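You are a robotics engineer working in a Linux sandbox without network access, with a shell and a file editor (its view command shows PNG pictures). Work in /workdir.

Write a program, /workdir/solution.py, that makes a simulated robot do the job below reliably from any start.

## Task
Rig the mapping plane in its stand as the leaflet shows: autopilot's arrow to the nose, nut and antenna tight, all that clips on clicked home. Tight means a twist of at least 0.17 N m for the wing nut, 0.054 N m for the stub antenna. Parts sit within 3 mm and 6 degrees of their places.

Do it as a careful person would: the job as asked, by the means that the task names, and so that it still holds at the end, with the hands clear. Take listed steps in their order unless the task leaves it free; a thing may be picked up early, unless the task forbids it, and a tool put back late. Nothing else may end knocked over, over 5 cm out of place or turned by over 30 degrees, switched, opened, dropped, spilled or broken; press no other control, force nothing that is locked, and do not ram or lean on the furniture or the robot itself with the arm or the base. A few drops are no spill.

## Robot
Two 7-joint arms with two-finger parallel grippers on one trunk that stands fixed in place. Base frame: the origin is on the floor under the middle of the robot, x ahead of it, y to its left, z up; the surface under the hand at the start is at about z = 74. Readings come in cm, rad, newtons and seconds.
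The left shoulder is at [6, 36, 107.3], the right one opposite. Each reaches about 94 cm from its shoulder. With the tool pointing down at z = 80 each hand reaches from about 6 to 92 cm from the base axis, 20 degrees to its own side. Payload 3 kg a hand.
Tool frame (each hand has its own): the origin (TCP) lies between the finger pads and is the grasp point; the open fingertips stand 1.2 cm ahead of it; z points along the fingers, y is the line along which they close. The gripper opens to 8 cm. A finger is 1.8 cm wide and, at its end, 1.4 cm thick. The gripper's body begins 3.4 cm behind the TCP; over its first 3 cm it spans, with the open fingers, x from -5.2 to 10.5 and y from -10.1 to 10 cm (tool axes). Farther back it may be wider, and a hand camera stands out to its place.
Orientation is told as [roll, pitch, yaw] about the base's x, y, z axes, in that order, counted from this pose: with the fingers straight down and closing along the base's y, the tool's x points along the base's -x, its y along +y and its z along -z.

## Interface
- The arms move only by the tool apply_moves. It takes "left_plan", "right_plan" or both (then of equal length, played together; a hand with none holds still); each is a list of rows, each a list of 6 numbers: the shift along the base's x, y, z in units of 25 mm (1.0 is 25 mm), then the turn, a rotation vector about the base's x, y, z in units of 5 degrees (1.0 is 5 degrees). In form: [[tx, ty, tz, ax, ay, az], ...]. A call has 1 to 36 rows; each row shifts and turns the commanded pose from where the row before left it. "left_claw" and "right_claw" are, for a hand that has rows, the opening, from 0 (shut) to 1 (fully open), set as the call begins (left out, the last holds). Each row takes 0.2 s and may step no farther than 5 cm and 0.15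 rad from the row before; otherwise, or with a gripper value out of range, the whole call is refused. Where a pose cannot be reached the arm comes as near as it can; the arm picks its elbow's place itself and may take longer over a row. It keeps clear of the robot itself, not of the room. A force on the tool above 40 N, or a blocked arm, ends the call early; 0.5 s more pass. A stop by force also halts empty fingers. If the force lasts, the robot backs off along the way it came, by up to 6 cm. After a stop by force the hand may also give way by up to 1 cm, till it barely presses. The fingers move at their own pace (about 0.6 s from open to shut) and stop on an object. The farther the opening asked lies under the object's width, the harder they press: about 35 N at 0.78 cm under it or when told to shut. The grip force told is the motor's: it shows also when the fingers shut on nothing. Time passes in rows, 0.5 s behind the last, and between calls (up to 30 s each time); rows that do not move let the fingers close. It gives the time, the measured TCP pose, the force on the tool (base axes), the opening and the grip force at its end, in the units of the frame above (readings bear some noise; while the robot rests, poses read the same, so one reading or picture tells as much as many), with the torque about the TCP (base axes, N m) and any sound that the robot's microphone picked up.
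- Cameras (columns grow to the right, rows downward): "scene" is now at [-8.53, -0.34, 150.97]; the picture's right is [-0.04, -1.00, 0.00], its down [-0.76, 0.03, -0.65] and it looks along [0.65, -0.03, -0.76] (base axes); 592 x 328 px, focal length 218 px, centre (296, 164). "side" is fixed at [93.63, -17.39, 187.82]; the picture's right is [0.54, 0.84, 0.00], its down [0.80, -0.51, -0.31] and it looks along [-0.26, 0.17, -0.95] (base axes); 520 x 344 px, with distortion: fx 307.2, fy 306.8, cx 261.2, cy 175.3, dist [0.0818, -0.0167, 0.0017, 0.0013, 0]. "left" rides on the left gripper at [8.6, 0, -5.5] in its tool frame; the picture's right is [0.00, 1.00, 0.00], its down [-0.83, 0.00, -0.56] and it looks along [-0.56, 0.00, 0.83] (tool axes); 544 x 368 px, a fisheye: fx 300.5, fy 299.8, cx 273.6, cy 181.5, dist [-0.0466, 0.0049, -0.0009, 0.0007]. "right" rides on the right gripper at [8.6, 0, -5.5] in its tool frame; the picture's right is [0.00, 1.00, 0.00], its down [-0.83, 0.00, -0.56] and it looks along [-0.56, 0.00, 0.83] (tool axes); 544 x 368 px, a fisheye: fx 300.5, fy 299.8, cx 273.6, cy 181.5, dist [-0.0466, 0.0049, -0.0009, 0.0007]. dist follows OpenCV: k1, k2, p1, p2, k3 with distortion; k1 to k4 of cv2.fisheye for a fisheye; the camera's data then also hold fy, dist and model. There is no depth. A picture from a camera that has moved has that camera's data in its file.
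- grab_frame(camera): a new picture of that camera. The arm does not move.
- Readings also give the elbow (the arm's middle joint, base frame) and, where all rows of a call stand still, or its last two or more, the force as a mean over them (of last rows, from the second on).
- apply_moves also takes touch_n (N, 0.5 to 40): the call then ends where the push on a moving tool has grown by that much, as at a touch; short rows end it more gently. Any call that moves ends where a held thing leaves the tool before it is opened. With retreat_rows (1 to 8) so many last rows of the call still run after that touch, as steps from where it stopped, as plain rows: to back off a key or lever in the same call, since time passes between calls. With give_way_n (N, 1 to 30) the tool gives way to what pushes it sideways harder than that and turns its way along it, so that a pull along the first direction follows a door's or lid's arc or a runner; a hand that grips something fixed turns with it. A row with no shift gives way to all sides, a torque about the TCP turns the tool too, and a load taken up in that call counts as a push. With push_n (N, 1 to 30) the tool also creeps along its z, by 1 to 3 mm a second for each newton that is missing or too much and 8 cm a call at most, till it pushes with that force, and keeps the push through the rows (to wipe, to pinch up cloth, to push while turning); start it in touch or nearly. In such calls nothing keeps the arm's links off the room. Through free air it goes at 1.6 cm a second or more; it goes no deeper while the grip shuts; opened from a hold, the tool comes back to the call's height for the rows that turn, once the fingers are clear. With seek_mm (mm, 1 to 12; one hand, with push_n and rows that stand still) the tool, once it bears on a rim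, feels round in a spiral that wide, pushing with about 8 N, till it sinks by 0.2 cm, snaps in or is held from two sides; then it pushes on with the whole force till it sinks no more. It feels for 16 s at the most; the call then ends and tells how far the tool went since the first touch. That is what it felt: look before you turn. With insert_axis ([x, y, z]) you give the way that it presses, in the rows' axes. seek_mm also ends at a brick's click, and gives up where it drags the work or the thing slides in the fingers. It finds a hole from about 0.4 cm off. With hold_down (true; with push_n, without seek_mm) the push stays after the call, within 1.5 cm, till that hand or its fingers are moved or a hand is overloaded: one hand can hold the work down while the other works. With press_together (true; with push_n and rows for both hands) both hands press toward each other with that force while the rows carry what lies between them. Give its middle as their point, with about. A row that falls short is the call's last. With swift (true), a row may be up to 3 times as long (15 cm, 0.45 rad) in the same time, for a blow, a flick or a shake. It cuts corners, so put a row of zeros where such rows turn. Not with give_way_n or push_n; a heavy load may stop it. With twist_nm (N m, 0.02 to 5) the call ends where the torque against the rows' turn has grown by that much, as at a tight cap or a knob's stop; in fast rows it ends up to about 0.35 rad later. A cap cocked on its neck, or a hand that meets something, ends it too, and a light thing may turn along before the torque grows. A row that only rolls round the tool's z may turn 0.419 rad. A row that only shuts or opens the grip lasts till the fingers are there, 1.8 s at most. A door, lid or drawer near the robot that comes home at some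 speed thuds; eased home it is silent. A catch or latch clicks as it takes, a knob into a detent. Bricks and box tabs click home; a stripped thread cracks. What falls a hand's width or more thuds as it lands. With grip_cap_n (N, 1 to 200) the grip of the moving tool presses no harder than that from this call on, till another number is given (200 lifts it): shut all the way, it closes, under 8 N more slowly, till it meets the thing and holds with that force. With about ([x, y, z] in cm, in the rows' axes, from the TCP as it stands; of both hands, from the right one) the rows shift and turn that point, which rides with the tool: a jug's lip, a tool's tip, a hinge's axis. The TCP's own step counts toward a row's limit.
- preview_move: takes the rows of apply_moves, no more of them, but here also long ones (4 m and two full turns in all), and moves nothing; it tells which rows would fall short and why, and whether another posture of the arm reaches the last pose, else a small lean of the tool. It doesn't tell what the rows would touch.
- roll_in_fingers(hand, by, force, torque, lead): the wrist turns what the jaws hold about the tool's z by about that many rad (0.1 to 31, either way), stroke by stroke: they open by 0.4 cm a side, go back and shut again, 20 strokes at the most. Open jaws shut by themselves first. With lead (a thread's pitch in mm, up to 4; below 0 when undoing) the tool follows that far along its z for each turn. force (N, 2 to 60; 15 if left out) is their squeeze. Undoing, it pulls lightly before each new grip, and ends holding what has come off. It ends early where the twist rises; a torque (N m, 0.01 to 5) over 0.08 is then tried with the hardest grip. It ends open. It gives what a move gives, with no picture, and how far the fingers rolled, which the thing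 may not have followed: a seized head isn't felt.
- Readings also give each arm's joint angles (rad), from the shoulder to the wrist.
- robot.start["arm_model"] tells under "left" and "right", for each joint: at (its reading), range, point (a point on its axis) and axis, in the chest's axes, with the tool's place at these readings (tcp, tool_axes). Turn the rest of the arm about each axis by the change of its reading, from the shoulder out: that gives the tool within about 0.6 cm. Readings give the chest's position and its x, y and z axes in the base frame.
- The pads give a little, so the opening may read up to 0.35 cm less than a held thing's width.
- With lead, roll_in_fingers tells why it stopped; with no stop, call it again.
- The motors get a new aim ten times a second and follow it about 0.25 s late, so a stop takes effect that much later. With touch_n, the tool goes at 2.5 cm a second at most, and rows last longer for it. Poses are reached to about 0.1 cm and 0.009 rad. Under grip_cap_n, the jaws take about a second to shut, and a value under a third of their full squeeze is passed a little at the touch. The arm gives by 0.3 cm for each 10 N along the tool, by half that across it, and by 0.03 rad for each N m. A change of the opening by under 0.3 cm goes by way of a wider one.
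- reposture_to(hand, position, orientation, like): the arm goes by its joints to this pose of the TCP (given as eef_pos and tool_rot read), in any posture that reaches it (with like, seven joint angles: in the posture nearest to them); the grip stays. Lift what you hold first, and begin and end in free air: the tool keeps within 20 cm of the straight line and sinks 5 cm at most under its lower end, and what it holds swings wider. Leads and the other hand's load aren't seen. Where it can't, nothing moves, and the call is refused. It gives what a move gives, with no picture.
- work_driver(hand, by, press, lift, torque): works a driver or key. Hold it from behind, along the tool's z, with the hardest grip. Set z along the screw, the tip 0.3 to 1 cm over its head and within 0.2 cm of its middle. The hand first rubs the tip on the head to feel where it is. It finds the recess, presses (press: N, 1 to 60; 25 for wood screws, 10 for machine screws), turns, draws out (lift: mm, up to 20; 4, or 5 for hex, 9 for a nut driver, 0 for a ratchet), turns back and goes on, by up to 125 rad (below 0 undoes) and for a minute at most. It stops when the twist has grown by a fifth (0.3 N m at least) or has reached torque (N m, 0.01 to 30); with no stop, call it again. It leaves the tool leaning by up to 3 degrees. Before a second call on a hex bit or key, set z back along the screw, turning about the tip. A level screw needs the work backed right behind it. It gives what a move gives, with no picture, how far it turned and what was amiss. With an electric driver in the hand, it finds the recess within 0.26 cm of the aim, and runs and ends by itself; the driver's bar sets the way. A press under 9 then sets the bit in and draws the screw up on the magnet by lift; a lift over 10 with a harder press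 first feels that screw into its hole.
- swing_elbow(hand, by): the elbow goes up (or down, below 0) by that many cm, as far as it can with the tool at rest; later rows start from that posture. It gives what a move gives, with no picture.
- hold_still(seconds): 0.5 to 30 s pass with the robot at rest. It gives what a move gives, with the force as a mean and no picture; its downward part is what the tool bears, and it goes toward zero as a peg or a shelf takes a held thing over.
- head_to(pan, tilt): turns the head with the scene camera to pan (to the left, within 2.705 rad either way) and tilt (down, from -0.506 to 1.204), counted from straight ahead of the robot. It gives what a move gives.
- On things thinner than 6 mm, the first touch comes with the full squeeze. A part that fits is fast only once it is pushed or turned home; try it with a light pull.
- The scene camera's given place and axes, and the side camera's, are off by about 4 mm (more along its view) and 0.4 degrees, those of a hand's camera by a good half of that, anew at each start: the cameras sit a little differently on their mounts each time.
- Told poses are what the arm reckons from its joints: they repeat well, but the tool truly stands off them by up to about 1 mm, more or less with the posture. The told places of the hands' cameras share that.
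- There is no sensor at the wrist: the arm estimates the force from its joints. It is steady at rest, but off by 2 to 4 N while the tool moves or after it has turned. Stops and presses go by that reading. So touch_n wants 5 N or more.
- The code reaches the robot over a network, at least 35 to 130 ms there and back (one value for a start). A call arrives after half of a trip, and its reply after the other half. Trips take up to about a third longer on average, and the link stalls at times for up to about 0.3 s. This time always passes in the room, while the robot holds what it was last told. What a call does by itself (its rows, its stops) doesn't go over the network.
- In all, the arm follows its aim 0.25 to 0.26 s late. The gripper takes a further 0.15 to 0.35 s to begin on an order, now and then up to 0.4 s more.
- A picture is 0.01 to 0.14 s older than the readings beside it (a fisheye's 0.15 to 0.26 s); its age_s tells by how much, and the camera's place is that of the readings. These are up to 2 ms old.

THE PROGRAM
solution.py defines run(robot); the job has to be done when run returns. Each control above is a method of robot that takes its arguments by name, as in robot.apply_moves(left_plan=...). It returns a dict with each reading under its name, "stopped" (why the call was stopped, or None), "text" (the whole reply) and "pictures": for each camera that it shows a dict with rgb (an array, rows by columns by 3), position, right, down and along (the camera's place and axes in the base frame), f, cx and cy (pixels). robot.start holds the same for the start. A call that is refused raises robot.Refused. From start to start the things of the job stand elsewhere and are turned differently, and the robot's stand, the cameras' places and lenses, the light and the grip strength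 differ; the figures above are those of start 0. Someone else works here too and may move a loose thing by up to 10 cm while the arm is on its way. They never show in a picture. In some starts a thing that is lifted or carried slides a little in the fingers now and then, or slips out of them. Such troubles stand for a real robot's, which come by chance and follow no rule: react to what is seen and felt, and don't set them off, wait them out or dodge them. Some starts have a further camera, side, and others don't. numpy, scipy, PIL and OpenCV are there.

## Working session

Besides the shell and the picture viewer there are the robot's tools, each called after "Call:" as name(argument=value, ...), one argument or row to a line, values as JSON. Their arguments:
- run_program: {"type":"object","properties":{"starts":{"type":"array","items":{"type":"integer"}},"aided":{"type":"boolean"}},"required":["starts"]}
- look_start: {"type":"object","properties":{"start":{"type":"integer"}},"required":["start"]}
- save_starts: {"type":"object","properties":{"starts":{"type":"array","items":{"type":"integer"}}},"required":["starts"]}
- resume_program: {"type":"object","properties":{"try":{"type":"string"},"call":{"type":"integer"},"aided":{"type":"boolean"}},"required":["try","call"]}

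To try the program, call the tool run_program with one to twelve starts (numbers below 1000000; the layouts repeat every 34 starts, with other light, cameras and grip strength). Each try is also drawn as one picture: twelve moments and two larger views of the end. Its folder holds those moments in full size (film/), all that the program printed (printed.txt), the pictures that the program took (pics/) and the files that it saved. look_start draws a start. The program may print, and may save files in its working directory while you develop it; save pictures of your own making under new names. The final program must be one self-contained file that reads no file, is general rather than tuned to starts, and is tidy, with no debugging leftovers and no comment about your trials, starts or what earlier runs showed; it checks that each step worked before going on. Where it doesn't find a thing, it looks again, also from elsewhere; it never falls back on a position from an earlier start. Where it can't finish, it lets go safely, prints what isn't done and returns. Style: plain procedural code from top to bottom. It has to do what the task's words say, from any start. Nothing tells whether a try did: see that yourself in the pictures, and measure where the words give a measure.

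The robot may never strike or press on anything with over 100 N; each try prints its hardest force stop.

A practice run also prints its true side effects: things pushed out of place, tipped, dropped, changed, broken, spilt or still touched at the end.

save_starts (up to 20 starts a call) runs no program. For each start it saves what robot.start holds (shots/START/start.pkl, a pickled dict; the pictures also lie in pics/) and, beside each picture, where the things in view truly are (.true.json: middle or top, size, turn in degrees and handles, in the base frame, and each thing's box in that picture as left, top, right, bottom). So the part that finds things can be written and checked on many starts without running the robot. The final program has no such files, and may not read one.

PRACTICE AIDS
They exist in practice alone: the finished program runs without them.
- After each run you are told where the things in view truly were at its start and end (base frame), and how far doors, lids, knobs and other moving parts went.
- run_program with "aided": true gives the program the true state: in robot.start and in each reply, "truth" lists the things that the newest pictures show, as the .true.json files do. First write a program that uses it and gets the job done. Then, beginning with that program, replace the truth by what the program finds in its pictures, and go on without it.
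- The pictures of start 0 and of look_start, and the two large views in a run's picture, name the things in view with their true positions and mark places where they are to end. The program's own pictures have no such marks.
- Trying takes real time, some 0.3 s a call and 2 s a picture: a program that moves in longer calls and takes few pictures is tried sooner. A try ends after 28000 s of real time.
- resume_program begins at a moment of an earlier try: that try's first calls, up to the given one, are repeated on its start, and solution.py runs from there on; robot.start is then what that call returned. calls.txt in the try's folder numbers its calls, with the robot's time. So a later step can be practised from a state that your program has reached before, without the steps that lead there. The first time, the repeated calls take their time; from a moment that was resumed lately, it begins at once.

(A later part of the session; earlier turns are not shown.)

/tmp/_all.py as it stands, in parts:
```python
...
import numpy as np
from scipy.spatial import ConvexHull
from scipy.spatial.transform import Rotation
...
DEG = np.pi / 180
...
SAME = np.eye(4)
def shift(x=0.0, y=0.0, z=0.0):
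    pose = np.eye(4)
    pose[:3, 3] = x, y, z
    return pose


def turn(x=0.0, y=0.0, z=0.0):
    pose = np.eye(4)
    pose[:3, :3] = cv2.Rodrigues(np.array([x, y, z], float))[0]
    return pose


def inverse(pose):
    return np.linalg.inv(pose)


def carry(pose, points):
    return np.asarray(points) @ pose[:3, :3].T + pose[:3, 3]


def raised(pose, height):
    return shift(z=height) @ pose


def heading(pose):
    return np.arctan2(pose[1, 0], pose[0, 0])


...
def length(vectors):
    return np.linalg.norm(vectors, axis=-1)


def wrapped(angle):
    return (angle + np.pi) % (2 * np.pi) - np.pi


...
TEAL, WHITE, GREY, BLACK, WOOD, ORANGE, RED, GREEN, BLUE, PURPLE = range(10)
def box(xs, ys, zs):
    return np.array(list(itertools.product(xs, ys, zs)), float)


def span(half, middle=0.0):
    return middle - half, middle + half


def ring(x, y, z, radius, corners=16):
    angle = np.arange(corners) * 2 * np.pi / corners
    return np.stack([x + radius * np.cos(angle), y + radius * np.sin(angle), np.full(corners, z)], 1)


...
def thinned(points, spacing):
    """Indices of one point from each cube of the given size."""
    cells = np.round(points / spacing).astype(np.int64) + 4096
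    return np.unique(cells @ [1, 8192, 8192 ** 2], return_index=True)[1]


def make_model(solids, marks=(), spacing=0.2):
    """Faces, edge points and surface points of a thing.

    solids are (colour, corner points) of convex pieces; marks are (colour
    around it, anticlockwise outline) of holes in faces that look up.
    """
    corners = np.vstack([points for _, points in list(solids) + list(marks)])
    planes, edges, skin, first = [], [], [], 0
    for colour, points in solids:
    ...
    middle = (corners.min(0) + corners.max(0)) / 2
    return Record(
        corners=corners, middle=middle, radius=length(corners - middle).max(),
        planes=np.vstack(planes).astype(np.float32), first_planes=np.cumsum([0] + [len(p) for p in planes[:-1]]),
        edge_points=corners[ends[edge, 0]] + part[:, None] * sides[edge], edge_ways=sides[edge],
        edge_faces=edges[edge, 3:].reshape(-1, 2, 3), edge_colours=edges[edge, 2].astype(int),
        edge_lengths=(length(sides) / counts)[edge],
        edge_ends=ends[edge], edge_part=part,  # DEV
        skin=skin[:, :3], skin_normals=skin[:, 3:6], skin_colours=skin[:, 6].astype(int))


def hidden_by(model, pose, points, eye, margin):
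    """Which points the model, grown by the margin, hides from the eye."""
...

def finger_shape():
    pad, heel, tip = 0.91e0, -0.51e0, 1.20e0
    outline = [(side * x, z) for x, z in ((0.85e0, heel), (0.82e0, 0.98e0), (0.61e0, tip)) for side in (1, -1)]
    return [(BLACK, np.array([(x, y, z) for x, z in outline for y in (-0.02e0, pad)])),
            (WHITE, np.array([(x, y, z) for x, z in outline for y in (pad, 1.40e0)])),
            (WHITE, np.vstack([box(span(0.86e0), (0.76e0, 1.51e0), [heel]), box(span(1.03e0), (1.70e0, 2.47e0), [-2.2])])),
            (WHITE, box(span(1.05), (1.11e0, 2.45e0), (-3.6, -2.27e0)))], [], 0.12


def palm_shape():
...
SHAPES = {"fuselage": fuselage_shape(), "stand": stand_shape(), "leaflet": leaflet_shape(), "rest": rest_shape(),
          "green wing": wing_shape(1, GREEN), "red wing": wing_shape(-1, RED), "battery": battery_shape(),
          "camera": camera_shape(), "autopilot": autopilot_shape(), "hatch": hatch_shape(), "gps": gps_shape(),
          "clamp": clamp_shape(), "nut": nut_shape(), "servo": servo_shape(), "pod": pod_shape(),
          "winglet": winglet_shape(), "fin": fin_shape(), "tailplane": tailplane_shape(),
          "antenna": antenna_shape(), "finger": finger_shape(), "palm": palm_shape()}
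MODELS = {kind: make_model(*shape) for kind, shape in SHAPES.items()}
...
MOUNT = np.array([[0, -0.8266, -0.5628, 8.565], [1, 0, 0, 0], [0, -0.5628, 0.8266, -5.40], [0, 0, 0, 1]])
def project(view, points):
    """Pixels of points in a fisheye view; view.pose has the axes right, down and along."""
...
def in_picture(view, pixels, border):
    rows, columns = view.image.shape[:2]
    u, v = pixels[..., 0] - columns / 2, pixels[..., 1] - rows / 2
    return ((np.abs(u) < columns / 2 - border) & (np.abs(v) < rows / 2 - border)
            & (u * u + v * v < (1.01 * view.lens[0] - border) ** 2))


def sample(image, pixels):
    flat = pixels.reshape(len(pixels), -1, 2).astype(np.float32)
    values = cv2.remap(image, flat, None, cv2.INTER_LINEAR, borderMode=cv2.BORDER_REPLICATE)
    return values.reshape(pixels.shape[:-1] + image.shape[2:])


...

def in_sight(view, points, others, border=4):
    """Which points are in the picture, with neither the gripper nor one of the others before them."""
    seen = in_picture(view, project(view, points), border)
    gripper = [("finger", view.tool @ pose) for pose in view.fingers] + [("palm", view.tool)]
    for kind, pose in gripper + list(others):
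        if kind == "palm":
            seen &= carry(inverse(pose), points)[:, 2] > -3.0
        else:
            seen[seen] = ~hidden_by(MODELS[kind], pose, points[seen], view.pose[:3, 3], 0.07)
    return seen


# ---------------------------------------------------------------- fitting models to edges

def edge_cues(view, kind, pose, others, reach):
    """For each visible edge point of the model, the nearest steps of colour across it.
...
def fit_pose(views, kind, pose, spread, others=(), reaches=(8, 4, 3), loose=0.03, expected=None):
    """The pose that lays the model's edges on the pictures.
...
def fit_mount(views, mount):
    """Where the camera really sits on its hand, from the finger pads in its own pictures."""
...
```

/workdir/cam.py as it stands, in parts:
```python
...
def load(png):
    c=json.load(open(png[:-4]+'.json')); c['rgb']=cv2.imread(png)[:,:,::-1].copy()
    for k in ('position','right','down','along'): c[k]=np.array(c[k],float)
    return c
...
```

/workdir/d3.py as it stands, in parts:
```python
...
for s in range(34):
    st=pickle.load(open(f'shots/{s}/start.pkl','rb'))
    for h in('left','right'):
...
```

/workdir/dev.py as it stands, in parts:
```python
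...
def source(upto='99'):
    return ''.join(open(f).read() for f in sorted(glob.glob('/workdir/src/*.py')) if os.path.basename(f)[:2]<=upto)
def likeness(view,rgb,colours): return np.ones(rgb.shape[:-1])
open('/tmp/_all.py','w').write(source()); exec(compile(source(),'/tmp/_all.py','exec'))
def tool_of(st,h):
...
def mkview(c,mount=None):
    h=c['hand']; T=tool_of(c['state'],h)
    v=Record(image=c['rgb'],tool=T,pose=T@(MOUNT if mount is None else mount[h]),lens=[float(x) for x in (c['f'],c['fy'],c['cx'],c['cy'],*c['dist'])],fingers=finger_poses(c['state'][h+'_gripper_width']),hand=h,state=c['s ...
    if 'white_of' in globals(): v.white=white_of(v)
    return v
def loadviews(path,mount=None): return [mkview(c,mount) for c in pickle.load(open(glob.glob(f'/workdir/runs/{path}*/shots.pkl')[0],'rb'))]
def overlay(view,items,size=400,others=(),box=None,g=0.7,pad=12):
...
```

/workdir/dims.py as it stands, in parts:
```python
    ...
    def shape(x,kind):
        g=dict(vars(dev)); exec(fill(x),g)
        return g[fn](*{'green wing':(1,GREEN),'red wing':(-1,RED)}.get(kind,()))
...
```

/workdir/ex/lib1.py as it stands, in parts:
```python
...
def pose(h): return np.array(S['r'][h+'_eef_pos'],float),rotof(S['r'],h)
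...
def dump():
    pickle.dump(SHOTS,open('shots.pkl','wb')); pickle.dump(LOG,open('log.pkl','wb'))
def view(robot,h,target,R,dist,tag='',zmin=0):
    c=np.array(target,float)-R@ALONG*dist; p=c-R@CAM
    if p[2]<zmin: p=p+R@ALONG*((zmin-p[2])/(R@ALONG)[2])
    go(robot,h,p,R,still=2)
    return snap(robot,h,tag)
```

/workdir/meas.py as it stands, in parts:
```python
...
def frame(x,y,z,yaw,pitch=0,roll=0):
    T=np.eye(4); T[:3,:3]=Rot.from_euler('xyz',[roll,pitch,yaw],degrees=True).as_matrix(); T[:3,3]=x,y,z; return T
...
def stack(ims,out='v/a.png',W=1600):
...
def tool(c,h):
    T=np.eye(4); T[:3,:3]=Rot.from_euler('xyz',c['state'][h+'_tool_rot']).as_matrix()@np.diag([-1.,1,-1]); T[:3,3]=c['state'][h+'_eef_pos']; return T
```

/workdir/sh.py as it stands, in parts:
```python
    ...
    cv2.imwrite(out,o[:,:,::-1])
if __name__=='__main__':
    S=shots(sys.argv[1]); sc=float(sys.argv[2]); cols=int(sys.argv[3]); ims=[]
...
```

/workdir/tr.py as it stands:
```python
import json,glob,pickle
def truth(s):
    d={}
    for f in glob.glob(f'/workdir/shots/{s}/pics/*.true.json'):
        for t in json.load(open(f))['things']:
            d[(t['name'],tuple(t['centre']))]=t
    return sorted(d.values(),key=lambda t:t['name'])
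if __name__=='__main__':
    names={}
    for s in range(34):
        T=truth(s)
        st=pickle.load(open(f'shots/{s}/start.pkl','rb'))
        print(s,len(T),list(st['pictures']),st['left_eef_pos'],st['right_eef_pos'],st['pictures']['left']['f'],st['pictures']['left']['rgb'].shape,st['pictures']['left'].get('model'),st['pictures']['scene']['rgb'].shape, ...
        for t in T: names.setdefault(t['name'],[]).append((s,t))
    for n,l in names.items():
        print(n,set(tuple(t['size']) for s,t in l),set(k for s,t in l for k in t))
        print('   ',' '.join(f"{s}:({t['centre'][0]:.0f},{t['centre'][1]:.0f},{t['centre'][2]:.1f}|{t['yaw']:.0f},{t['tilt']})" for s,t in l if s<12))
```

```bash
cd /workdir && cat > ed.py <<'E'
"""rep(file, name, text): replace a top-level function; sub(file, old, new): replace a unique string"""
import glob,re
def path(f): return glob.glob(f'/workdir/src/{f}*.py')[0]
def rep(new):
    new=new.strip('\n'); fn=re.match(r'def (\w+)',new).group(1)
    for p in sorted(glob.glob('/workdir/src/*.py')):
        t=open(p).read(); m=re.search(r'^def '+fn+r'\(',t,re.M)
        if m:
            b=t.find('\n\n\n',m.start()); b=len(t.rstrip('\n')) if b<0 else b
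            open(p,'w').write(t[:m.start()]+new+t[b:]); return
    raise KeyError(fn)
def drop(fn):
    for p in sorted(glob.glob('/workdir/src/*.py')):
        t=open(p).read(); m=re.search(r'^def '+fn+r'\(',t,re.M)
        if m:
            b=t.find('\n\n\n',m.start())
            open(p,'w').write(t[:m.start()]+t[b+3:] if b>=0 else t[:m.start()].rstrip('\n')+'\n'); return
    raise KeyError(fn)
def sub(old,new,n=1):
    hits=[p for p in sorted(glob.glob('/workdir/src/*.py')) if old in open(p).read()]
    assert sum(open(p).read().count(old) for p in hits)==n or (n==0 and hits),(old,hits,sum(open(p).read().count(old) for p in hits))
    for p in hits:
        t=open(p).read(); open(p,'w').write(t.replace(old,new))
E
python - <<'E'
from ed import *
rep('''
def finger_shape():
    pad, heel = 0.94, -0.51
    outline = [(side * x, z) for x, z in ((0.85, heel), (0.82, 0.98), (0.61, 1.2)) for side in (1, -1)]
    return [(BLACK, np.array([(x, y, z) for x, z in outline for y in (0, pad)])),
            (WHITE, np.array([(x, y, z) for x, z in outline for y in (pad, 1.43)])),
            (WHITE, np.vstack([box(span(0.86), (0.79, 1.54), [heel]), box(span(1.03), (1.73, 2.5), [-2.2])])),
            (WHITE, box(span(1.05), (1.14, 2.48), (-3.6, -2.27)))], [], 0.12
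''')
E
python d3.py | tail -7; python - <<'E'
from dev import *
V=loadviews('006_start2')
stack([v.image for v in V[:6]]+[loadviews(f'006_start{s}')[i].image for s,i in ((1,7),(3,4),(4,9))],W=1650)
E
```

```text
[-0.077  0.067 -0.028] single sd [0.003 0.002 0.001]
[-0.425  0.199  0.345] single sd [0.014 0.001 0.006]
[ 0.052  0.016 -0.284] single sd [0.005 0.004 0.004]
[-0.03  -0.307  0.155] single sd [0.01  0.006 0.008]
mean [-0.069  0.008  0.022] [-0.06   0.019  0.021] sd [0.149 0.134 0.268] [0.457 0.366 0.616]
left [-0.057  0.003  0.159] [-0.075 -0.053  0.183]
right [-0.079  0.323  0.188] [-0.083  0.292  0.108]
```

View /workdir/v/a.png

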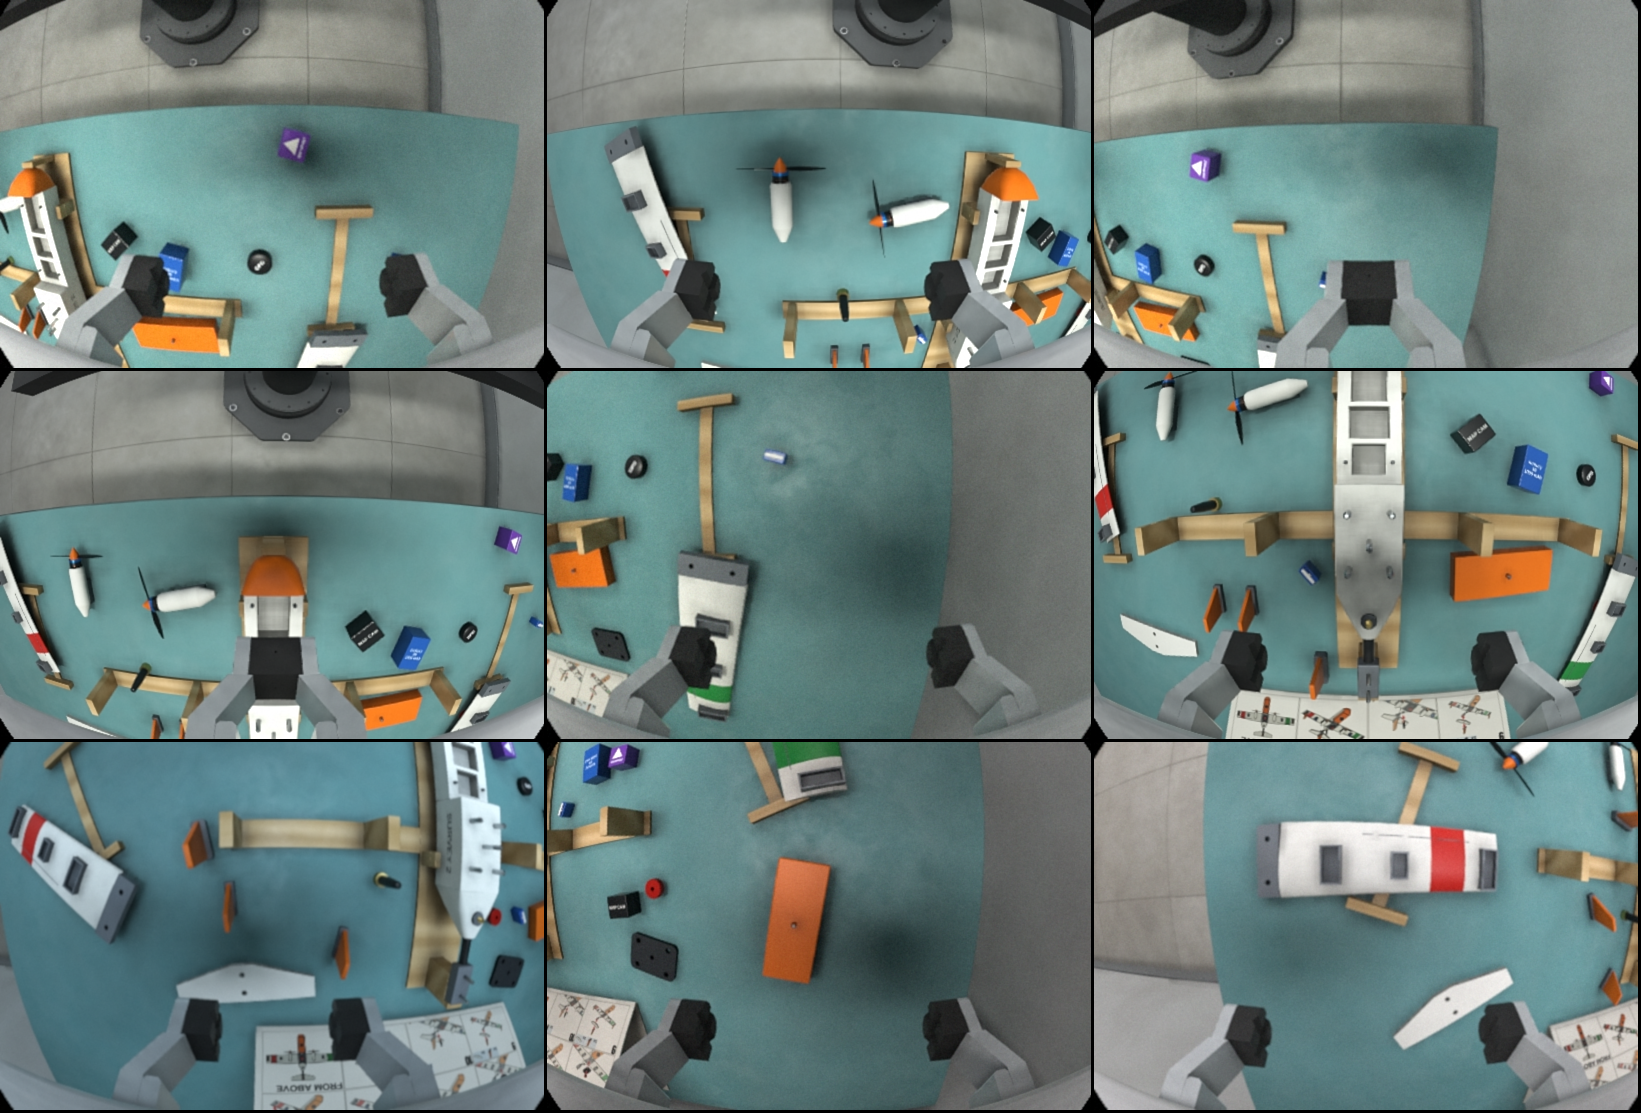

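```bash
cd /workdir && python - <<'E'
from tr import *
import pickle,numpy as np
W=pickle.load(open('w0.pkl','rb'))
for t in truth(0): print(t['name'],t['centre'],t['yaw'],t['tilt'],end=' | ')
print()
for k,p in W: print(k,p[:3,3].round(1),round(np.degrees(np.arctan2(p[1,0],p[0,0]))),end=' | ')
print()
far=[]
for s in range(34):
    for t in truth(s):
        c=np.array(t['centre']); d=np.hypot(c[0]-6,abs(c[1])-36)
        if d>77: far.append(f"{s}:{t['name']}({c[0]:.0f},{c[1]:.0f}) d{d:.0f} y{t['yaw']:.0f}")
        if t['tilt']>3 and 'banded' not in t['name']: print(s,t)
print(far)
print([ (s,t['tilt'],t['foot_top_z']) for s in range(34) for t in truth(s) if t['tilt']>8])
E
```

```text
autopilot [38.3, 31.4, 75.6] 179.0 0 | bay hatch [72.7, 22.3, 75.6] -95.0 0 | gps puck [42.0, 36.6, 74.7] 3.0 0 | green-banded wing [71.9, 51.0, 76.2] -1.0 3 | mapping camera [47.4, 30.6, 75.7] -39.0 0 | motor pod [40.0, -2.9, 75.7] 35.0 0 | motor pod [45.7, -18.6, 75.7] -140.0 0 | plane battery [50.7, 21.3, 75.7] -116.0 0 | red-banded wing [55.5, -41.6, 75.9] -162.0 4 | stub antenna [52.4, 1.3, 77.0] 23.0 0 | tail fin [52.3, -2.6, 78.1] -97.0 0 | tailplane [87.2, -25.7, 74.4] 38.0 0 | wing clamp [81.4, 44.6, 74.4] -145.0 0 | wing nut [77.0, 30.2, 74.8] -60.0 0 | wing servo [63.1, 43.6, 75.4] 111.0 0 | wing servo [70.4, 32.7, 75.4] -147.0 0 | 
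fuselage [60.5 10.  74. ] 0 | stand [60.5 10.  74. ] 0 | battery [50.7 21.4 73.9] -26 | camera [47.4 30.7 73.9] 51 | autopilot [38.3 31.4 73.9] -91 | hatch [72.7 22.3 73.9] -5 | gps [42.  36.6 73.9] 1 | green wing [86.1 50.7 74.5] 89 | red wing [ 69.1 -37.1  75.6] -72 | clamp [81.4 44.6 73.9] -55 | nut [77.  30.2 73.9] 2 | servo [63.  43.6 74. ] -159 | servo [70.4 32.7 74. ] -57 | pod [38.9 -1.4 74. ] 125 | pod [ 47.  -20.   73.9] -50 | winglet [66. -5. 74.] -7 | winglet [72.6 -2.  74. ] 9 | fin [52.1 -2.6 73.9] -7 | tailplane [ 87.6 -25.6  74. ] 128 | antenna [52.4  1.4 73.9] -2 | rest [ 58.8 -33.7  74. ] -19 | leaflet [82.3  7.4 74. ] -1 | 
['0:tailplane(87,-26) d82 y38', '1:wing clamp(79,12) d77 y171', '2:tail fin(85,-11) d82 y89', '2:tailplane(84,-40) d78 y81', '2:wing clamp(84,14) d82 y0', '3:tail fin(84,-30) d78 y-58', '4:wing clamp(91,32) d85 y-96', '7:bay hatch(91,31) d85 y133', '7:tailplane(89,-34) d83 y29', '9:tailplane(85,-20) d80 y176', '11:tail fin(85,-43) d79 y-21', '12:wing clamp(84,30) d78 y-35', '13:wing nut(85,27) d79 y-102', '14:wing clamp(86,22) d81 y-60', '15:tailplane(90,-16) d86 y22', '16:tail fin(83,-17) d79 y37', '16:tailplane(89,-32) d83 y161', '16:wing clamp(79,3) d80 y-97', '16:wing nut(85,14) d82 y-60', '17:bay hatch(85,14) d82 y84', '17:green-banded wing(88,41) d82 y93', '17:tailplane(90,-18) d86 y-96', '17:wing nut(88,7) d87 y-121', '18:bay hatch(93,25) d88 y-74', '18:tailplane(89,-22) d84 y-92', '20:bay hatch(86,34) d80 y-42', '20:stub antenna(88,-17) d84 y119', '20:tailplane(91,-38) d85 y-91', '20:wing clamp(88,16) d84 y-21', '21:wing clamp(90,25) d85 y-6', '22:wing nut(85,34) d79 y-70', '23:tail fin(92,-19) d88 y162', '23:tailplane(84,-8) d82 y-100', '23:wing nut(84,22) d79 y145', '26:wing clamp(88,31) d82 y52', '27:bay hatch(86,17) d82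 y-130', '27:stub antenna(89,-17) d85 y-179', '27:tailplane(92,-38) d86 y125', '27:wing clamp(81,-9) d79 y77', '27:wing servo(92,33) d86 y-104', '28:bay hatch(86,36) d80 y-107', '28:tailplane(85,-22) d80 y94', '29:tailplane(84,-35) d78 y-134', '30:bay hatch(79,10) d77 y13', '30:tailplane(86,-36) d80 y-168', '31:bay hatch(83,30) d77 y-73', '33:wing clamp(89,28) d83 y-21']
[(2, 21, [73.5, 79.2]), (6, 9, [74.0, 78.9]), (6, 14, [74.0, 79.0]), (8, 17, [73.6, 78.6]), (9, 10, [73.9, 78.2]), (13, 16, [73.8, 78.5]), (13, 9, [74.0, 78.3]), (14, 17, [73.6, 78.7]), (16, 12, [73.8, 77.9]), (18, 14, [73.7, 79.2]), (19, 10, [73.9, 78.4]), (19, 24, [73.5, 79.5]), (20, 18, [73.6, 78.8]), (21, 15, [73.9, 78.9]), (22, 16, [73.6, 78.4]), (24, 14, [73.8, 78.2]), (26, 10, [73.8, 79.1]), (29, 13, [74.0, 79.1]), (32, 12, [73.7, 78.5])]
```

```bash
cd /workdir && cat >> dev.py <<'E'
KIND={'autopilot':'autopilot','bay hatch':'hatch','gps puck':'gps','green-banded wing':'green wing','red-banded wing':'red wing','mapping camera':'camera','motor pod':'pod','plane battery':'battery','stub antenna':'antenna','tail fin':'fin','tailplane':'tailplane','wing clamp':'clamp','wing nut':'nut','wing servo':'servo','winglet':'winglet'}
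def true_things(s):
    from tr import truth
    out=[]
    for t in truth(s%34):
        k=KIND[t['name']]; p=frame(*t['centre'],t['yaw']+90)@shift(*-MODELS[k].middle)
        if t['tilt']==0: p[2,3]=t['foot_top_z'][0]
        out.append((k,p,t['tilt']))
    return out
E
python - <<'E'
from ed import *
sub('''# ---------------------------------------------------------------- fitting models to edges
''','''# ---------------------------------------------------------------- colours

# A row of weights for each paint, and a last one for the room. They apply to the
# terms up to second order of brightness and two hues, taken against the table's colour.
PAINTS = np.zeros((11, 10))


def table_colour(image):
    """The mean colour of the teal table in a picture, as the measure of its light and colour cast."""
    pixels = cv2.resize(image, None, fx=0.25, fy=0.25, interpolation=cv2.INTER_AREA).reshape(-1, 3) + 1.0
    red, green, blue = np.log(pixels).T
    hue = np.where((green > 3.8) & (np.abs(blue - green - 0.05) < 0.25), (green + blue) / 2 - red, -1)
    return np.median(pixels[np.abs(hue - np.quantile(hue, 0.9, method="nearest")) < 0.1], 0)


def colour_terms(rgb, table):
    red, green, blue = np.moveaxis(np.log((rgb + 10.0) / (table + 10.0)).astype(np.float32), -1, 0)
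    axes = [np.ones_like(red), (red + green + blue) / 3, 2 * (red - green), 3 * (blue - green)]
    return np.stack([a * b for a, b in itertools.combinations_with_replacement(axes, 2)], -1)


def paint_odds(view, rgb):
    """How well each paint suits each colour, from 0 to 1 for the best."""
    scores = colour_terms(rgb, view.table) @ PAINTS.T.astype(np.float32)
    return np.exp(scores - scores.max(-1, keepdims=True))


def likeness(view, rgb, paints):
    return np.take_along_axis(paint_odds(view, rgb), paints[..., None], -1)[..., 0]


# ---------------------------------------------------------------- fitting models to edges
''')
t=open('dev.py').read().replace("if 'white_of' in globals(): v.white=white_of(v)","v.table=table_colour(v.image)").replace("def likeness(view,rgb,colours): return np.ones(rgb.shape[:-1])\n",""); open('dev.py','w').write(t)
E
cat > col.py <<'E'
from dev import *
import dev,ed
from scipy.optimize import minimize
rng=np.random.default_rng(0)
def samples(v,things,unsure=(),table=None):
    X=[];Y=[]; img=cv2.GaussianBlur(v.image,(0,0),0.7); lab=np.full(img.shape[:2],-1,np.int8); allp=[]
    for i,(k,p) in enumerate(things):
        m=MODELS[k]; j=rng.permutation(len(m.skin))[:6000 if len(m.skin)>9000 else 2500]; P=carry(p,m.skin[j]); eye=carry(inverse(p),v.pose[:3,3])
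        d=eye-m.skin[j]; ok=(d*m.skin_normals[j]).sum(1)/length(d)>rng.uniform(.2,1,len(j)); j=j[ok];P=P[ok]
        ok=in_sight(v,P,[t for n,t in enumerate(things) if n!=i]+list(unsure)); j=j[ok];P=P[ok]
        ok=~hidden_by(m,SAME,m.skin[j],eye,-.02); j=j[ok];P=P[ok]
        if len(j)<3 or k=='leaflet': continue
        s=1.5*length(P-v.pose[:3,3])[:,None]/300; ok=np.ones(len(j),bool)
        for a in (0,1):
            for sg in (1,-1): Q=P+sg*s*v.pose[:3,a]; ok&=hidden_by(m,p,Q+(Q-v.pose[:3,3])*.2,v.pose[:3,3],0)
        j=j[ok];P=P[ok]
        for c in np.unique(m.skin_colours[j]):
            q=P[m.skin_colours[j]==c]; q=q[:min(60,len(q)//3+1)]; X.append(sample(img,project(v,q))); Y+=[c]*len(q)
    if table is not None:
        P=np.c_[rng.uniform(0,110,900),rng.uniform(-100,100,900),np.full(900,74.)]; ok=in_sight(v,P,[])
        for k,p in list(things)+list(unsure): ok&=~hidden_by(MODELS[k],p,P,v.pose[:3,3],.4)
        P=P[ok]; ins=(P[:,0]>33)&(P[:,0]<90)&(abs(P[:,1]-table)<55); out=(P[:,0]<15)|(abs(P[:,1]-table)>80)
        for q,c in((P[ins][:150],TEAL),(P[out][:40],10)):
            if len(q): X.append(sample(img,project(v,q))); Y+=[c]*len(q)
    return (colour_terms(np.vstack(X),v.table),np.array(Y)) if X else (np.zeros((0,10)),np.zeros(0,int))
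def train(D,lam=2e-5):
    X=np.vstack([d[0] for d in D]).astype(float); Y=np.concatenate([d[1] for d in D]); n=np.bincount(Y,minlength=11); print(n)
    w=(np.array([2,1,1,1,1,1,1,1,1,1,.3])/np.maximum(n,1))[Y]/11; H=np.eye(11)[Y]
    def f(W,eps):
        W=W.reshape(11,10); s=X@W.T; p=np.exp(s-s.max(1,keepdims=True)); p/=p.sum(1,keepdims=True); q=(p*H).sum(1)
        return -(w*np.log(q+eps)).sum()+lam*(W**2).sum(),(((p-H)*(w*q/(q+eps))[:,None]).T@X+2*lam*W).ravel()
    W=np.zeros(110)
    for eps in (1e-9,.005): W=minimize(f,W,args=(eps,),jac=True,method='L-BFGS-B',options=dict(maxiter=150)).x
    W=W.reshape(11,10).round(1)+0.; s=X@W.T; o=np.exp(s-s.max(1,keepdims=True))
    print(np.array([o[Y==c].mean(0) for c in range(11) if n[c]]).round(2))
    t=open(ed.path('30')).read(); a=t.index('PAINTS = '); b=t.index('\n\n\n',a)
    open(ed.path('30'),'w').write(t[:a]+'PAINTS = np.array([\n'+',\n'.join('    ['+', '.join(f'{x:.1f}' for x in r)+']' for r in W)+'])'+t[b:])
if __name__=='__main__':
    D=[]; M,F=pickle.load(open('m0.pkl','rb')); W=pickle.load(open('w0.pkl','rb')); W=[(k,p@shift(-.15) if k=='pod' else p) for k,p in W]
    bad=[16,18,20]
    for v in loadviews('004',M)[::2]: D.append(samples(v,[w for i,w in enumerate(W) if i not in bad],[W[i] for i in bad],8))
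    tc=[]
    for s in range(34):
        st=pickle.load(open(f'shots/{s}/start.pkl','rb')); T=true_things(s)
        vs=[mkview(dict(st['pictures'][h],hand=h,state=st)) for h in('left','right')]; m={v.hand:fit_mount([v],MOUNT) for v in vs}
        if 1<=s<=4: vs+=loadviews(f'006_start{s}')
        for v in vs:
            v.pose=v.tool@m[v.hand]; tc.append(v.table)
            D.append(samples(v,[(k,p) for k,p,t in T if t<3],[(k,p) for k,p,t in T if t>=3],0))
    tc=np.array(tc); print(tc.min(0),tc.max(0),np.log(tc/tc[:,1:2]).min(0),np.log(tc/tc[:,1:2]).max(0))
    train(D)
E
time python col.py
```

```text
[60. 92. 93.] [118. 165. 165.] [-0.463  0.    -0.101] [-0.259  0.     0.123]
[15803 19216  8032 20781  2437 13423  5193   899 10186  4439  3039]
[[0.85 0.12 0.06 0.03 0.12 0.02 0.   0.01 0.01 0.   0.05]
 [0.3  0.92 0.1  0.07 0.05 0.02 0.03 0.01 0.07 0.03 0.14]
 [0.1  0.1  0.77 0.47 0.04 0.08 0.02 0.   0.03 0.01 0.15]
 [0.08 0.08 0.49 0.78 0.04 0.01 0.   0.   0.03 0.01 0.07]
 [0.24 0.05 0.04 0.03 0.93 0.04 0.   0.02 0.   0.   0.01]
 [0.04 0.02 0.08 0.01 0.03 0.94 0.01 0.   0.   0.   0.02]
 [0.01 0.03 0.03 0.01 0.01 0.01 0.95 0.   0.   0.   0.01]
 [0.03 0.   0.   0.   0.03 0.   0.   0.98 0.   0.   0.  ]
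 [0.02 0.06 0.05 0.02 0.01 0.01 0.01 0.   0.92 0.04 0.02]
 [0.01 0.03 0.01 0.01 0.   0.   0.   0.   0.04 0.96 0.01]
 [0.41 0.61 0.57 0.21 0.04 0.02 0.03 0.01 0.04 0.02 0.78]]
real	0m16.845s
user	0m15.382s
sys	0m1.180s
```

```bash
cd /workdir && python - <<'E'
from ed import *
rep('''
def table_colour(image):
    """The colour of the teal table in a picture, as the measure of its light and colour cast."""
    pixels = cv2.resize(image, None, fx=0.25, fy=0.25, interpolation=cv2.INTER_AREA).reshape(-1, 3) + 1.0
    red, green, blue = np.log(pixels).T
    teal = (green > 3.8) & (np.abs(blue - green - 0.03) < 0.22) & (np.abs(green - red - 0.42) < 0.23)
    return np.median(pixels[teal], 0) if teal.sum() > 200 else np.median(pixels, 0) * [0.6, 0.85, 0.85]
''')
rep('''
def in_sight(view, points, others, border=4):
    """Which points are in the picture, with neither the gripper nor one of the other things before them."""
    x, _, z = ((points - view.pose[:3, 3]) @ view.tool[:3, :3]).T
    seen = in_picture(view, project(view, points), border) & (z > -0.35 * x)
    fingers = [("finger", view.tool @ pose) for pose in view.fingers]
    for kind, pose in fingers + list(others):
        seen[seen] = ~hidden_by(MODELS[kind], pose, points[seen], view.pose[:3, 3], 0.07 * (kind == "finger") - 0.02)
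    return seen
''')
rep('''
def inverse(pose):
    back = np.eye(4)
    back[:3, :3] = pose[:3, :3].T
    back[:3, 3] = -pose[:3, 3] @ pose[:3, :3]
    return back
''')
open('src/40_search.py','w').write('''

def agreement(views, kind, pose, others=()):
    """How well the pictures show the thing at this pose, from 0 to 1, by its outline and its paints."""
    model = MODELS[kind]
    picks = model.skin_picks
    drawn, outline = 0.0, 1.5
    painted, counted = np.zeros(len(PAINTS)), np.zeros(len(PAINTS))
    for view in views:
        cue = edge_cues(view, kind, pose, others, 3)
        if not cue:
            continue
        slack = 1.0 + 0.04 * length(cue.pull)[:, None]
        match = (cue.strength * (0.4 + 0.6 * cue.own) * np.exp(-0.5 * (cue.offsets / slack) ** 2)).max(1)
        drawn += (cue.weight * np.minimum(1.5 * match, 1))[cue.outline].sum()
        outline += cue.weight[cue.outline].sum()
        eye = carry(inverse(pose), view.pose[:3, 3])
        rays = eye - model.skin[picks]
        seen = picks[(rays * model.skin_normals[picks]).sum(1) > 0.25 * length(rays)]
        seen = seen[~hidden_by(model, SAME, model.skin[seen], eye, -0.012)]
        seen = seen[in_sight(view, carry(pose, model.skin[seen]), others)]
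        if len(seen):
            paints = model.skin_colours[seen]
            rgb = sample(view.image, project(view, carry(pose, model.skin[seen])))
            painted += np.bincount(paints, likeness(view, rgb, paints), len(PAINTS))
            counted += np.bincount(paints, minlength=len(PAINTS))
    shares = np.sqrt(counted + 1e-9)
    return drawn / outline * (painted / shares).sum() / shares.sum()


# ---------------------------------------------------------------- finding things by their paints

CELL, LAYER, LAYERS = 0.4, 0.7, 13


def paint_volume(views, low, high, table):
    """For a grid over the table, the mean odds of each paint in the pictures that show a cell."""
    xs, ys = (np.arange(low[k], high[k], CELL, dtype=np.float32) for k in (0, 1))
    points = np.stack(np.meshgrid(xs, ys, np.float32(table), indexing="ij"), -1)[:, :, 0]
    sums = np.zeros((LAYERS, len(xs), len(ys), len(PAINTS) + 1), np.uint16)
    for view in views:
        odds = paint_odds(view, cv2.resize(view.image, None, fx=0.5, fy=0.5, interpolation=cv2.INTER_AREA))
        odds = np.dstack([odds, np.ones_like(odds[..., 0])])
        free = np.ones(odds.shape[:2], np.uint8)
        for finger in view.fingers:
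            for _, corners in SHAPES["finger"][0]:
                outline = project(view, carry(view.tool @ finger, corners)) / 2
                cv2.fillConvexPoly(free, cv2.convexHull(outline.round().astype(np.int32)), 0)
        odds *= free[..., None]
        for layer in range(LAYERS):
            points[..., 2] = table + layer * LAYER
            pixels = project(view, points)
            rays = points - view.pose[:3, 3].astype(np.float32)
            weight = 1500 * in_picture(view, pixels, 8) * (rays[..., 2] ** 2 / (rays * rays).sum(-1)) ** 1.5
            sums[layer] += (sample(odds, pixels / 2 - 0.25) * weight[..., None]).astype(np.uint16)
    odds = np.array([(255.0 * layer[..., :-1] / (layer[..., -1:] + 30.0)).astype(np.uint8) for layer in sums])
    return Record(odds=np.ascontiguousarray(odds.transpose(3, 0, 1, 2)), corner=np.array([*low, table]),
                  seen=sums[0, ..., -1] > 100)


def stencil(kind, resting):
    """Points on top of the thing that show their paint, and points beside it that must not."""
    model = MODELS[kind]
    points = carry(resting, model.skin)
    top = np.argsort(-points[:, 2], kind="stable")
    top = top[thinned(points[top] * [1, 1, 0], 0.25)]
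    points, paints = points[top], model.skin_colours[top]
    beside = (points[:, None] + ring(0, 0, 0, 0.75, 8)).reshape(-1, 3)
    outside = np.flatnonzero(KDTree(points[:, :2]).query(beside[:, :2])[0] > 0.7)
    outside = outside[beside[outside, 2] < LAYER * (LAYERS - 0.5)]
    outside = outside[spread_out(beside[outside], 40)]
    groups = [np.flatnonzero((paints == paint) & (points[:, 2] < LAYER * (LAYERS - 0.5))) for paint in set(paints)]
    share = 80 / sum(np.sqrt(len(group)) for group in groups)
    inside = np.concatenate([group[spread_out(points[group], int(share * np.sqrt(len(group))))]
                             for group in groups if len(group)])
    return (points[inside], paints[inside]), (beside[outside], paints[outside // 8])


def likely_poses(volume, kind, resting, count):
    """The places and headings at which the thing, resting that way up, best suits the paints seen."""
    groups = stencil(kind, resting)
    middle = groups[0][0].mean(0) * [1, 1, 0]
    radius = length((groups[1][0] - middle)[:, :2]).max()
    pad = int(radius / CELL) + 2
    size = volume.seen.shape
    padded = {paint: np.pad(volume.odds[paint], ((0, 0), (pad, pad), (pad, pad)))
              for paint in set(groups[0][1]) | set(groups[1][1])}
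    best, headings = np.full(size, -1.0, np.float32), np.zeros(size, np.float32)
    for angle in np.linspace(0, 2 * np.pi, 4 * int(np.clip(2 * radius, 5, 28)), endpoint=False):
        score = np.zeros(size, np.float32)
        for (points, paints), weight in zip(groups, (1.0, -0.6)):
            cells = np.round(carry(turn(z=angle), points - middle) / [CELL, CELL, LAYER]).astype(int) + [pad, pad, 0]
            total = np.zeros(size, np.uint16)
            for (i, j, layer), paint in zip(cells, paints):
                total += padded[paint][max(layer, 0), i:i + size[0], j:j + size[1]]
            score += total * np.float32(weight / 255 / len(points))
        headings[score > best] = angle
        best = np.maximum(best, score)
    poses = []
    while len(poses) < count and best.max() > 0.12:
        i, j = np.unravel_index(best.argmax(), size)
        poses.append(shift(*volume.corner + [i * CELL, j * CELL, 0]) @ turn(z=headings[i, j])
                     @ shift(*-middle) @ resting)
        cv2.circle(best, (int(j), int(i)), int(np.clip(0.5 * radius, 1.5, 3.0) / CELL), -1.0, -1)
    return poses


def strike_out(volume, kind, pose):
    """Take a found thing's paints out of the volume, so that nothing else is seen in them."""
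    model = MODELS[kind]
    cells = np.round((carry(pose, model.skin) - volume.corner)[:, :2] / CELL).astype(int)
    within = ((cells >= 0) & (cells < volume.seen.shape)).all(1)
    for paint in set(model.skin_colours):
        covered = np.zeros(volume.seen.shape, np.uint8)
        covered[tuple(cells[within & (model.skin_colours == paint)].T)] = 1
        volume.odds[paint] *= 1 - cv2.dilate(covered, np.ones((3, 3), np.uint8))


FLAT = [1.0, 1.0, 0.08, 0.01, 0.01, 0.3]
ASKEW = [1.0, 1.0, 1.0, 0.25, 0.25, 0.3]
LOOK_ALIKE = {"autopilot": (90, 180, 270), "camera": (90,), "winglet": (180,), "fin": (180,), "tailplane": (180,)}


def best_views(views, kind, pose, others, count):
    """The views that show most of the thing."""
    model = MODELS[kind]
    points = carry(pose, model.skin[model.skin_picks[::5]])
    worth = [in_sight(view, points, others).sum() / length(points - view.pose[:3, 3]).mean() ** 2 for view in views]
    return [views[k] for k in np.argsort(worth)[::-1][:count] if worth[k] > 0]


def near_to(others, kind, pose, distance=8.0):
    middle = carry(pose, MODELS[kind].middle)
    return [(other, place) for other, place in others if length(carry(place, MODELS[other].middle) - middle)
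            < MODELS[kind].radius + MODELS[other].radius + distance]


def settle(views, kind, pose, others):
    """The best fit from a rough pose, with the poses that look like it tried too, and its agreement."""
    middle = MODELS[kind].middle
    others = near_to(others, kind, pose)
    views = best_views(views, kind, pose, others, 4)
    if kind.endswith("wing"):
        starts = [raised(pose, 1.0) @ turn(y=tilt * DEG) for tilt in (0, -16, 16)]
        fits = [fit_pose(views, kind, start, ASKEW, others, (14, 10, 6, 3)) for start in starts]
    else:
        first = fit_pose(views, kind, pose, FLAT, others, (8, 5, 3))
        starts = [first @ turn(z=angle * DEG) for angle in LOOK_ALIKE.get(kind, ())]
        fits = [first] + [fit_pose(views, kind, start, FLAT, others, (8, 5, 3)) for start in starts]
    return max(((agreement(views, kind, fit, others), fit) for fit in fits), key=lambda pair: pair[0])


def find(views, volume, kind, count, others):
    """Poses of up to so many things of a kind, besides the known others."""
    fits = [settle(views, kind, pose, others) for pose in likely_poses(volume, kind, SAME, count + 2)]
    DEBUG[kind] = sorted([round(float(f[0]), 2) for f in fits])[::-1]  # DEV
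    poses = []
    for score, pose in sorted(fits, key=lambda pair: -pair[0]):
        if score > 0.35 and len(poses) < count and all(length(pose[:2, 3] - known[:2, 3]) > 1.2 for known in poses):
            poses.append(pose)
            strike_out(volume, kind, pose)
    return poses


DEBUG = {}  # DEV
''')
sub('from scipy.spatial import ConvexHull','from scipy.spatial import ConvexHull, KDTree')
sub('''def make_model(''','''def spread_out(points, count):
    """Indices of so many points, each as far as can be from those before it."""
    chosen, distance = [], length(points - points.mean(0)) + 1e3
    for _ in range(count):
        chosen.append(distance.argmax() if distance.max() > 0 else len(chosen) % len(points))
        distance = np.minimum(distance, length(points - points[chosen[-1]]))
    return np.array(chosen, int)


def make_model(''')
sub('''skin_colours=skin[:, 6].astype(int))''','''skin_colours=skin[:, 6].astype(int),
        skin_picks=np.random.default_rng(0).permutation(len(skin))[:700])''')
E
cat > t1.py <<'E'
from dev import *
KIT=[('fuselage',1),('leaflet',1),('green wing',1),('red wing',1),('rest',2),('hatch',1),('tailplane',1),('pod',2),('clamp',1),('battery',1),('camera',1),('autopilot',1),('fin',1),('winglet',2),('antenna',1),('gps',1),('nut',1),('servo',2)]
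ims=[]
for s in map(int,sys.argv[1:]):
    V=loadviews(f'006_start{s}'); t=time.time()
    for h in('left','right'):
        m=fit_mount([v for v in V if v.hand==h and v.fingers[0][1,3]>.2],MOUNT)
        for v in V:
            if v.hand==h: v.pose=v.tool@m
    vol=paint_volume(V,(20,-72),(102,72),74); print('vol',time.time()-t); W=[]; T=true_things(s)
    for k,n in KIT:
        t=time.time(); ps=find(V,vol,k,n,W); W+=[(k,p) for p in ps]
        if k=='fuselage': W.append(('stand',ps[0])); strike_out(vol,'stand',ps[0])
        es=[]
        for p in ps:
            c=[(length(carry(p,MODELS[k].middle)-carry(q,MODELS[k].middle)),wrapped(heading(p)-heading(q))/DEG) for kk,q,_ in T if kk==k]
            es.append('%.2f/%.0f'%min(c) if c else str((inverse(W[0][1])@p if k=='leaflet' else p)[:2,3].round(1))+'%.1f'%(heading(p)/DEG)))
        print(k,DEBUG[k],*es,'%.1fs'%(time.time()-t),end=' | ')
    print(); pickle.dump(W,open(f'/tmp/W{s}.pkl','wb'))
    ims+=[overlay(V[i],W,800,box=(0,0,544,368)) for i in (5,8)]
stack(ims[:4],W=1610)
E
python t1.py 1 2 3 4
```

```text
  File "/workdir/t1.py", line 17
    es.append('%.2f/%.0f'%min(c) if c else str((inverse(W[0][1])@p if k=='leaflet' else p)[:2,3].round(1))+'%.1f'%(heading(p)/DEG)))
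                                                                                                                                   ^
SyntaxError: unmatched ')'
```

```bash
cd /workdir && sed -i "s|(heading(p)/DEG)))$|(heading(p)/DEG))|" t1.py && python t1.py 1 2 3 4
```

```text
vol 1.3650002479553223
fuselage [0.67, 0.05, 0.05] [60.5 -5.1]0.1 0.5s | leaflet [0.87, 0.57, 0.29] [24.6 -3.4]0.6 0.3s | green wing [0.84, 0.41, 0.03] 0.18/0 1.0s | red wing [0.83, 0.06, 0.03] 0.10/-0 0.9s | rest [0.87, 0.74, 0.49, 0.47] [60.9 36.7]-173.2 [ 53.1 -53.2]-153.7 0.3s | hatch [0.83, 0.44, 0.33] 0.20/180 0.3s | tailplane [0.72, 0.27, 0.25] 0.10/0 0.3s | pod [0.62, 0.54, 0.15, 0.03] 0.14/0 0.09/-0 0.4s | clamp [0.89, 0.55, 0.53] 0.15/-180 0.3s | battery [0.89, 0.32, 0.31] 0.17/-0 0.1s | camera [0.8, 0.12, 0.04] 0.06/-179 0.2s | autopilot [0.8, 0.8, 0.8] 0.21/-0 0.6s | fin [0.82, 0.17, 0.03] 0.15/-0 0.3s | winglet [0.8, 0.8, 0.78, 0.25] [ 73.1 -19.1]-11.9 [ 67.6 -31.9]4.3 0.5s | antenna [0.13, 0.1, 0.06] 0.1s | gps [0.76, 0.24, 0.15] 0.17/158 0.1s | nut [0.9, 0.9, 0.9] 0.15/13 0.2s | servo [0.78, 0.04, 0.04, 0.0] 0.11/-180 0.2s | 
vol 1.2964255809783936
fuselage [0.62, 0.24, 0.21] [65.6 -5.1]-0.0 0.7s | leaflet [0.82, 0.08, 0.06] [25.1  0. ]0.9 0.3s | green wing [0.85, 0.44, 0.03] 0.21/0 1.0s | red wing [0.88, 0.03, 0.03] 0.12/-1 0.9s | rest [0.75, 0.52, 0.44, 0.27] [59.4 35.4]180.0 [ 60.6 -45.6]179.9 0.3s | hatch [0.76, 0.38, 0.36] 0.15/-180 0.3s | tailplane [0.52, 0.52, 0.52] 0.12/-0 0.3s | pod [0.71, 0.66, 0.18, 0.12] 0.07/1 0.10/-0 0.4s | clamp [0.9, 0.9, 0.9] 0.20/-179 0.2s | battery [0.9, 0.31, 0.25] 0.12/0 0.2s | camera [0.26, 0.11, 0.09] 0.2s | autopilot [0.77, 0.77, 0.16] 0.17/1 0.4s | fin [0.79, 0.19, 0.19] 0.12/0 0.3s | winglet [0.71, 0.71, 0.7, 0.7] [ 75.  -25.1]0.7 [ 75.1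 -20.1]-1.2 0.4s | antenna [0.1, 0.09, 0.07] 0.1s | gps [0.73, 0.33, 0.28] 0.18/168 0.1s | nut [0.0, 0.0, 0.0] 0.0s | servo [0.71, 0.04, 0.04, 0.01] 0.14/-179 0.2s | 
vol 1.0706229209899902
fuselage [0.62, 0.18, 0.07] [55.4  0.1]0.1 0.6s | leaflet [0.83, 0.61, 0.41] [26.1 -0.2]1.3 0.3s | green wing [0.83, 0.44, 0.19] 0.20/-0 1.0s | red wing [0.88, 0.88, 0.2] 0.23/1 1.0s | rest [0.69, 0.68, 0.42, 0.32] [ 55.3 -44.5]-22.6 [45.7 40.7]21.5 0.3s | hatch [0.83, 0.39, 0.38] 0.18/180 0.2s | tailplane [0.76, 0.67, 0.0] 0.12/0 0.2s | pod [0.68, 0.66, 0.16, 0.11] 0.07/-0 0.09/0 0.4s | clamp [0.89, 0.37, 0.34] 0.16/-180 0.2s | battery [0.81, 0.28, 0.23] 0.07/-0 0.2s | camera [0.14, 0.08, 0.07] 0.1s | autopilot [0.73, 0.73, 0.18] 0.12/-0 0.6s | fin [0.88, 0.06, 0.05] 0.13/-1 0.2s | winglet [0.82, 0.77, 0.77, 0.04] [ 63.1 -13.8]0.2 [ 62.5 -26.8]-13.9 0.4s | antenna [0.15, 0.11, 0.06] 0.1s | gps [0.76, 0.43, 0.39] 0.11/-26 0.1s | nut [0.88, 0.87, 0.11] 0.13/-11 0.1s | servo [0.73, 0.65, 0.04, 0.0] 0.03/-180 0.06/-1 0.2s | 
vol 1.1866109371185303
fuselage [0.66, 0.04, 0.03] [60.5 -0.1]0.1 0.5s | leaflet [0.82, 0.34, 0.02] [23.9  0.8]3.1 0.3s | green wing [0.83, 0.36, 0.12] 0.16/-1 1.0s | red wing [0.79, 0.4, 0.11] 0.16/1 1.0s | rest [0.62, 0.21, 0.07, 0.05] [ 57.5 -45.2]161.8 0.3s | hatch [0.81, 0.41, 0.27] 0.10/-180 0.3s | tailplane [0.78, 0.32, 0.09] 0.07/0 0.3s | pod [0.66, 0.63, 0.08, 0.03] 0.14/0 0.16/-0 0.3s | clamp [0.93, 0.92, 0.76] 0.13/-0 0.1s | battery [0.79, 0.27, 0.26] 0.17/-0 0.1s | camera [0.22, 0.12, 0.11] 0.1s | autopilot [0.75, 0.74, 0.74] 0.12/0 0.5s | fin [0.76, 0.19, 0.18] 0.11/0 0.4s | winglet [0.83, 0.78, 0.22, 0.22] [78.3 -8.8]-26.1 [ 66.1 -16.4]23.0 0.4s | antenna [0.12, 0.1, 0.08] 0.1s | gps [0.77, 0.3, 0.07] 0.14/-152 0.1s | nut [0.86, 0.85, 0.85] 0.13/-92 0.1s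 | servo [0.75, 0.74, 0.0, 0.0] 0.10/1 0.12/-1 0.1s | 
```

```bash
cd /workdir && cat > /tmp/x.py <<'E'
import sys; sys.path.insert(0,'/workdir')
from dev import *
PAL=np.array([(60,130,130),(255,255,255),(120,120,130),(0,0,0),(200,160,90),(255,130,0),(255,0,0),(0,255,0),(0,60,255),(180,0,255),(255,200,200)])
ims=[]
for s in (1,2):
    V=loadviews(f'006_start{s}')
    vol=paint_volume(V,(20,-72),(102,72),74)
    ims.append(cv2.resize(PAL[vol.odds[:,4].argmax(0)].astype(np.uint8),None,fx=2,fy=2,interpolation=0))
    ims.append(PAL[paint_odds(V[5-s//2],V[5-s//2].image).argmax(-1)].astype(np.uint8))
    for k in('camera','antenna','servo'): print(k,[p[:2,3].round() for p in likely_poses(vol,k,SAME,8)],[p[:2,3].round() for kk,p,_ in true_things(s) if kk==k])
stack(ims,W=1300)
E
python /tmp/x.py | sed 's/array//g'
```

```text
camera [([77., 12.]), ([79., 13.]), ([52., 21.]), ([78., 12.]), ([ 22., -25.]), ([77., 13.]), ([74., 41.]), ([76., 10.])] [([52., 20.])]
antenna [([ 21., -19.]), ([ 21., -26.]), ([21., 19.]), ([21., 34.]), ([ 21., -36.]), ([ 21., -20.]), ([21., 20.]), ([ 21., -24.])] [([ 65., -14.])]
servo [([ 23., -71.]), ([ 43., -35.]), ([ 58., -55.]), ([ 62., -49.]), ([ 60., -52.]), ([ 42., -35.]), ([ 41., -17.]), ([ 57., -58.])] [([69., 11.]), ([50., 30.])]
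camera [([82., 14.]), ([83., 15.]), ([22., 25.]), ([21., 26.]), ([81., 13.]), ([83., 14.]), ([54.,  6.]), ([77., 36.])] [([54.,  7.])]
antenna [([ 21., -19.]), ([ 21., -35.]), ([21., 35.]), ([21., 25.]), ([ 21., -18.]), ([ 21., -34.]), ([21., 24.]), ([ 21., -25.])] [([ 62., -24.])]
servo [([58., 44.]), ([ 49., -14.]), ([ 50., -17.]), ([ 50., -16.]), ([ 48., -48.]), ([ 47., -48.]), ([ 57., -47.]), ([ 57., -45.])] [([ 71., -12.]), ([58., 44.])]
```

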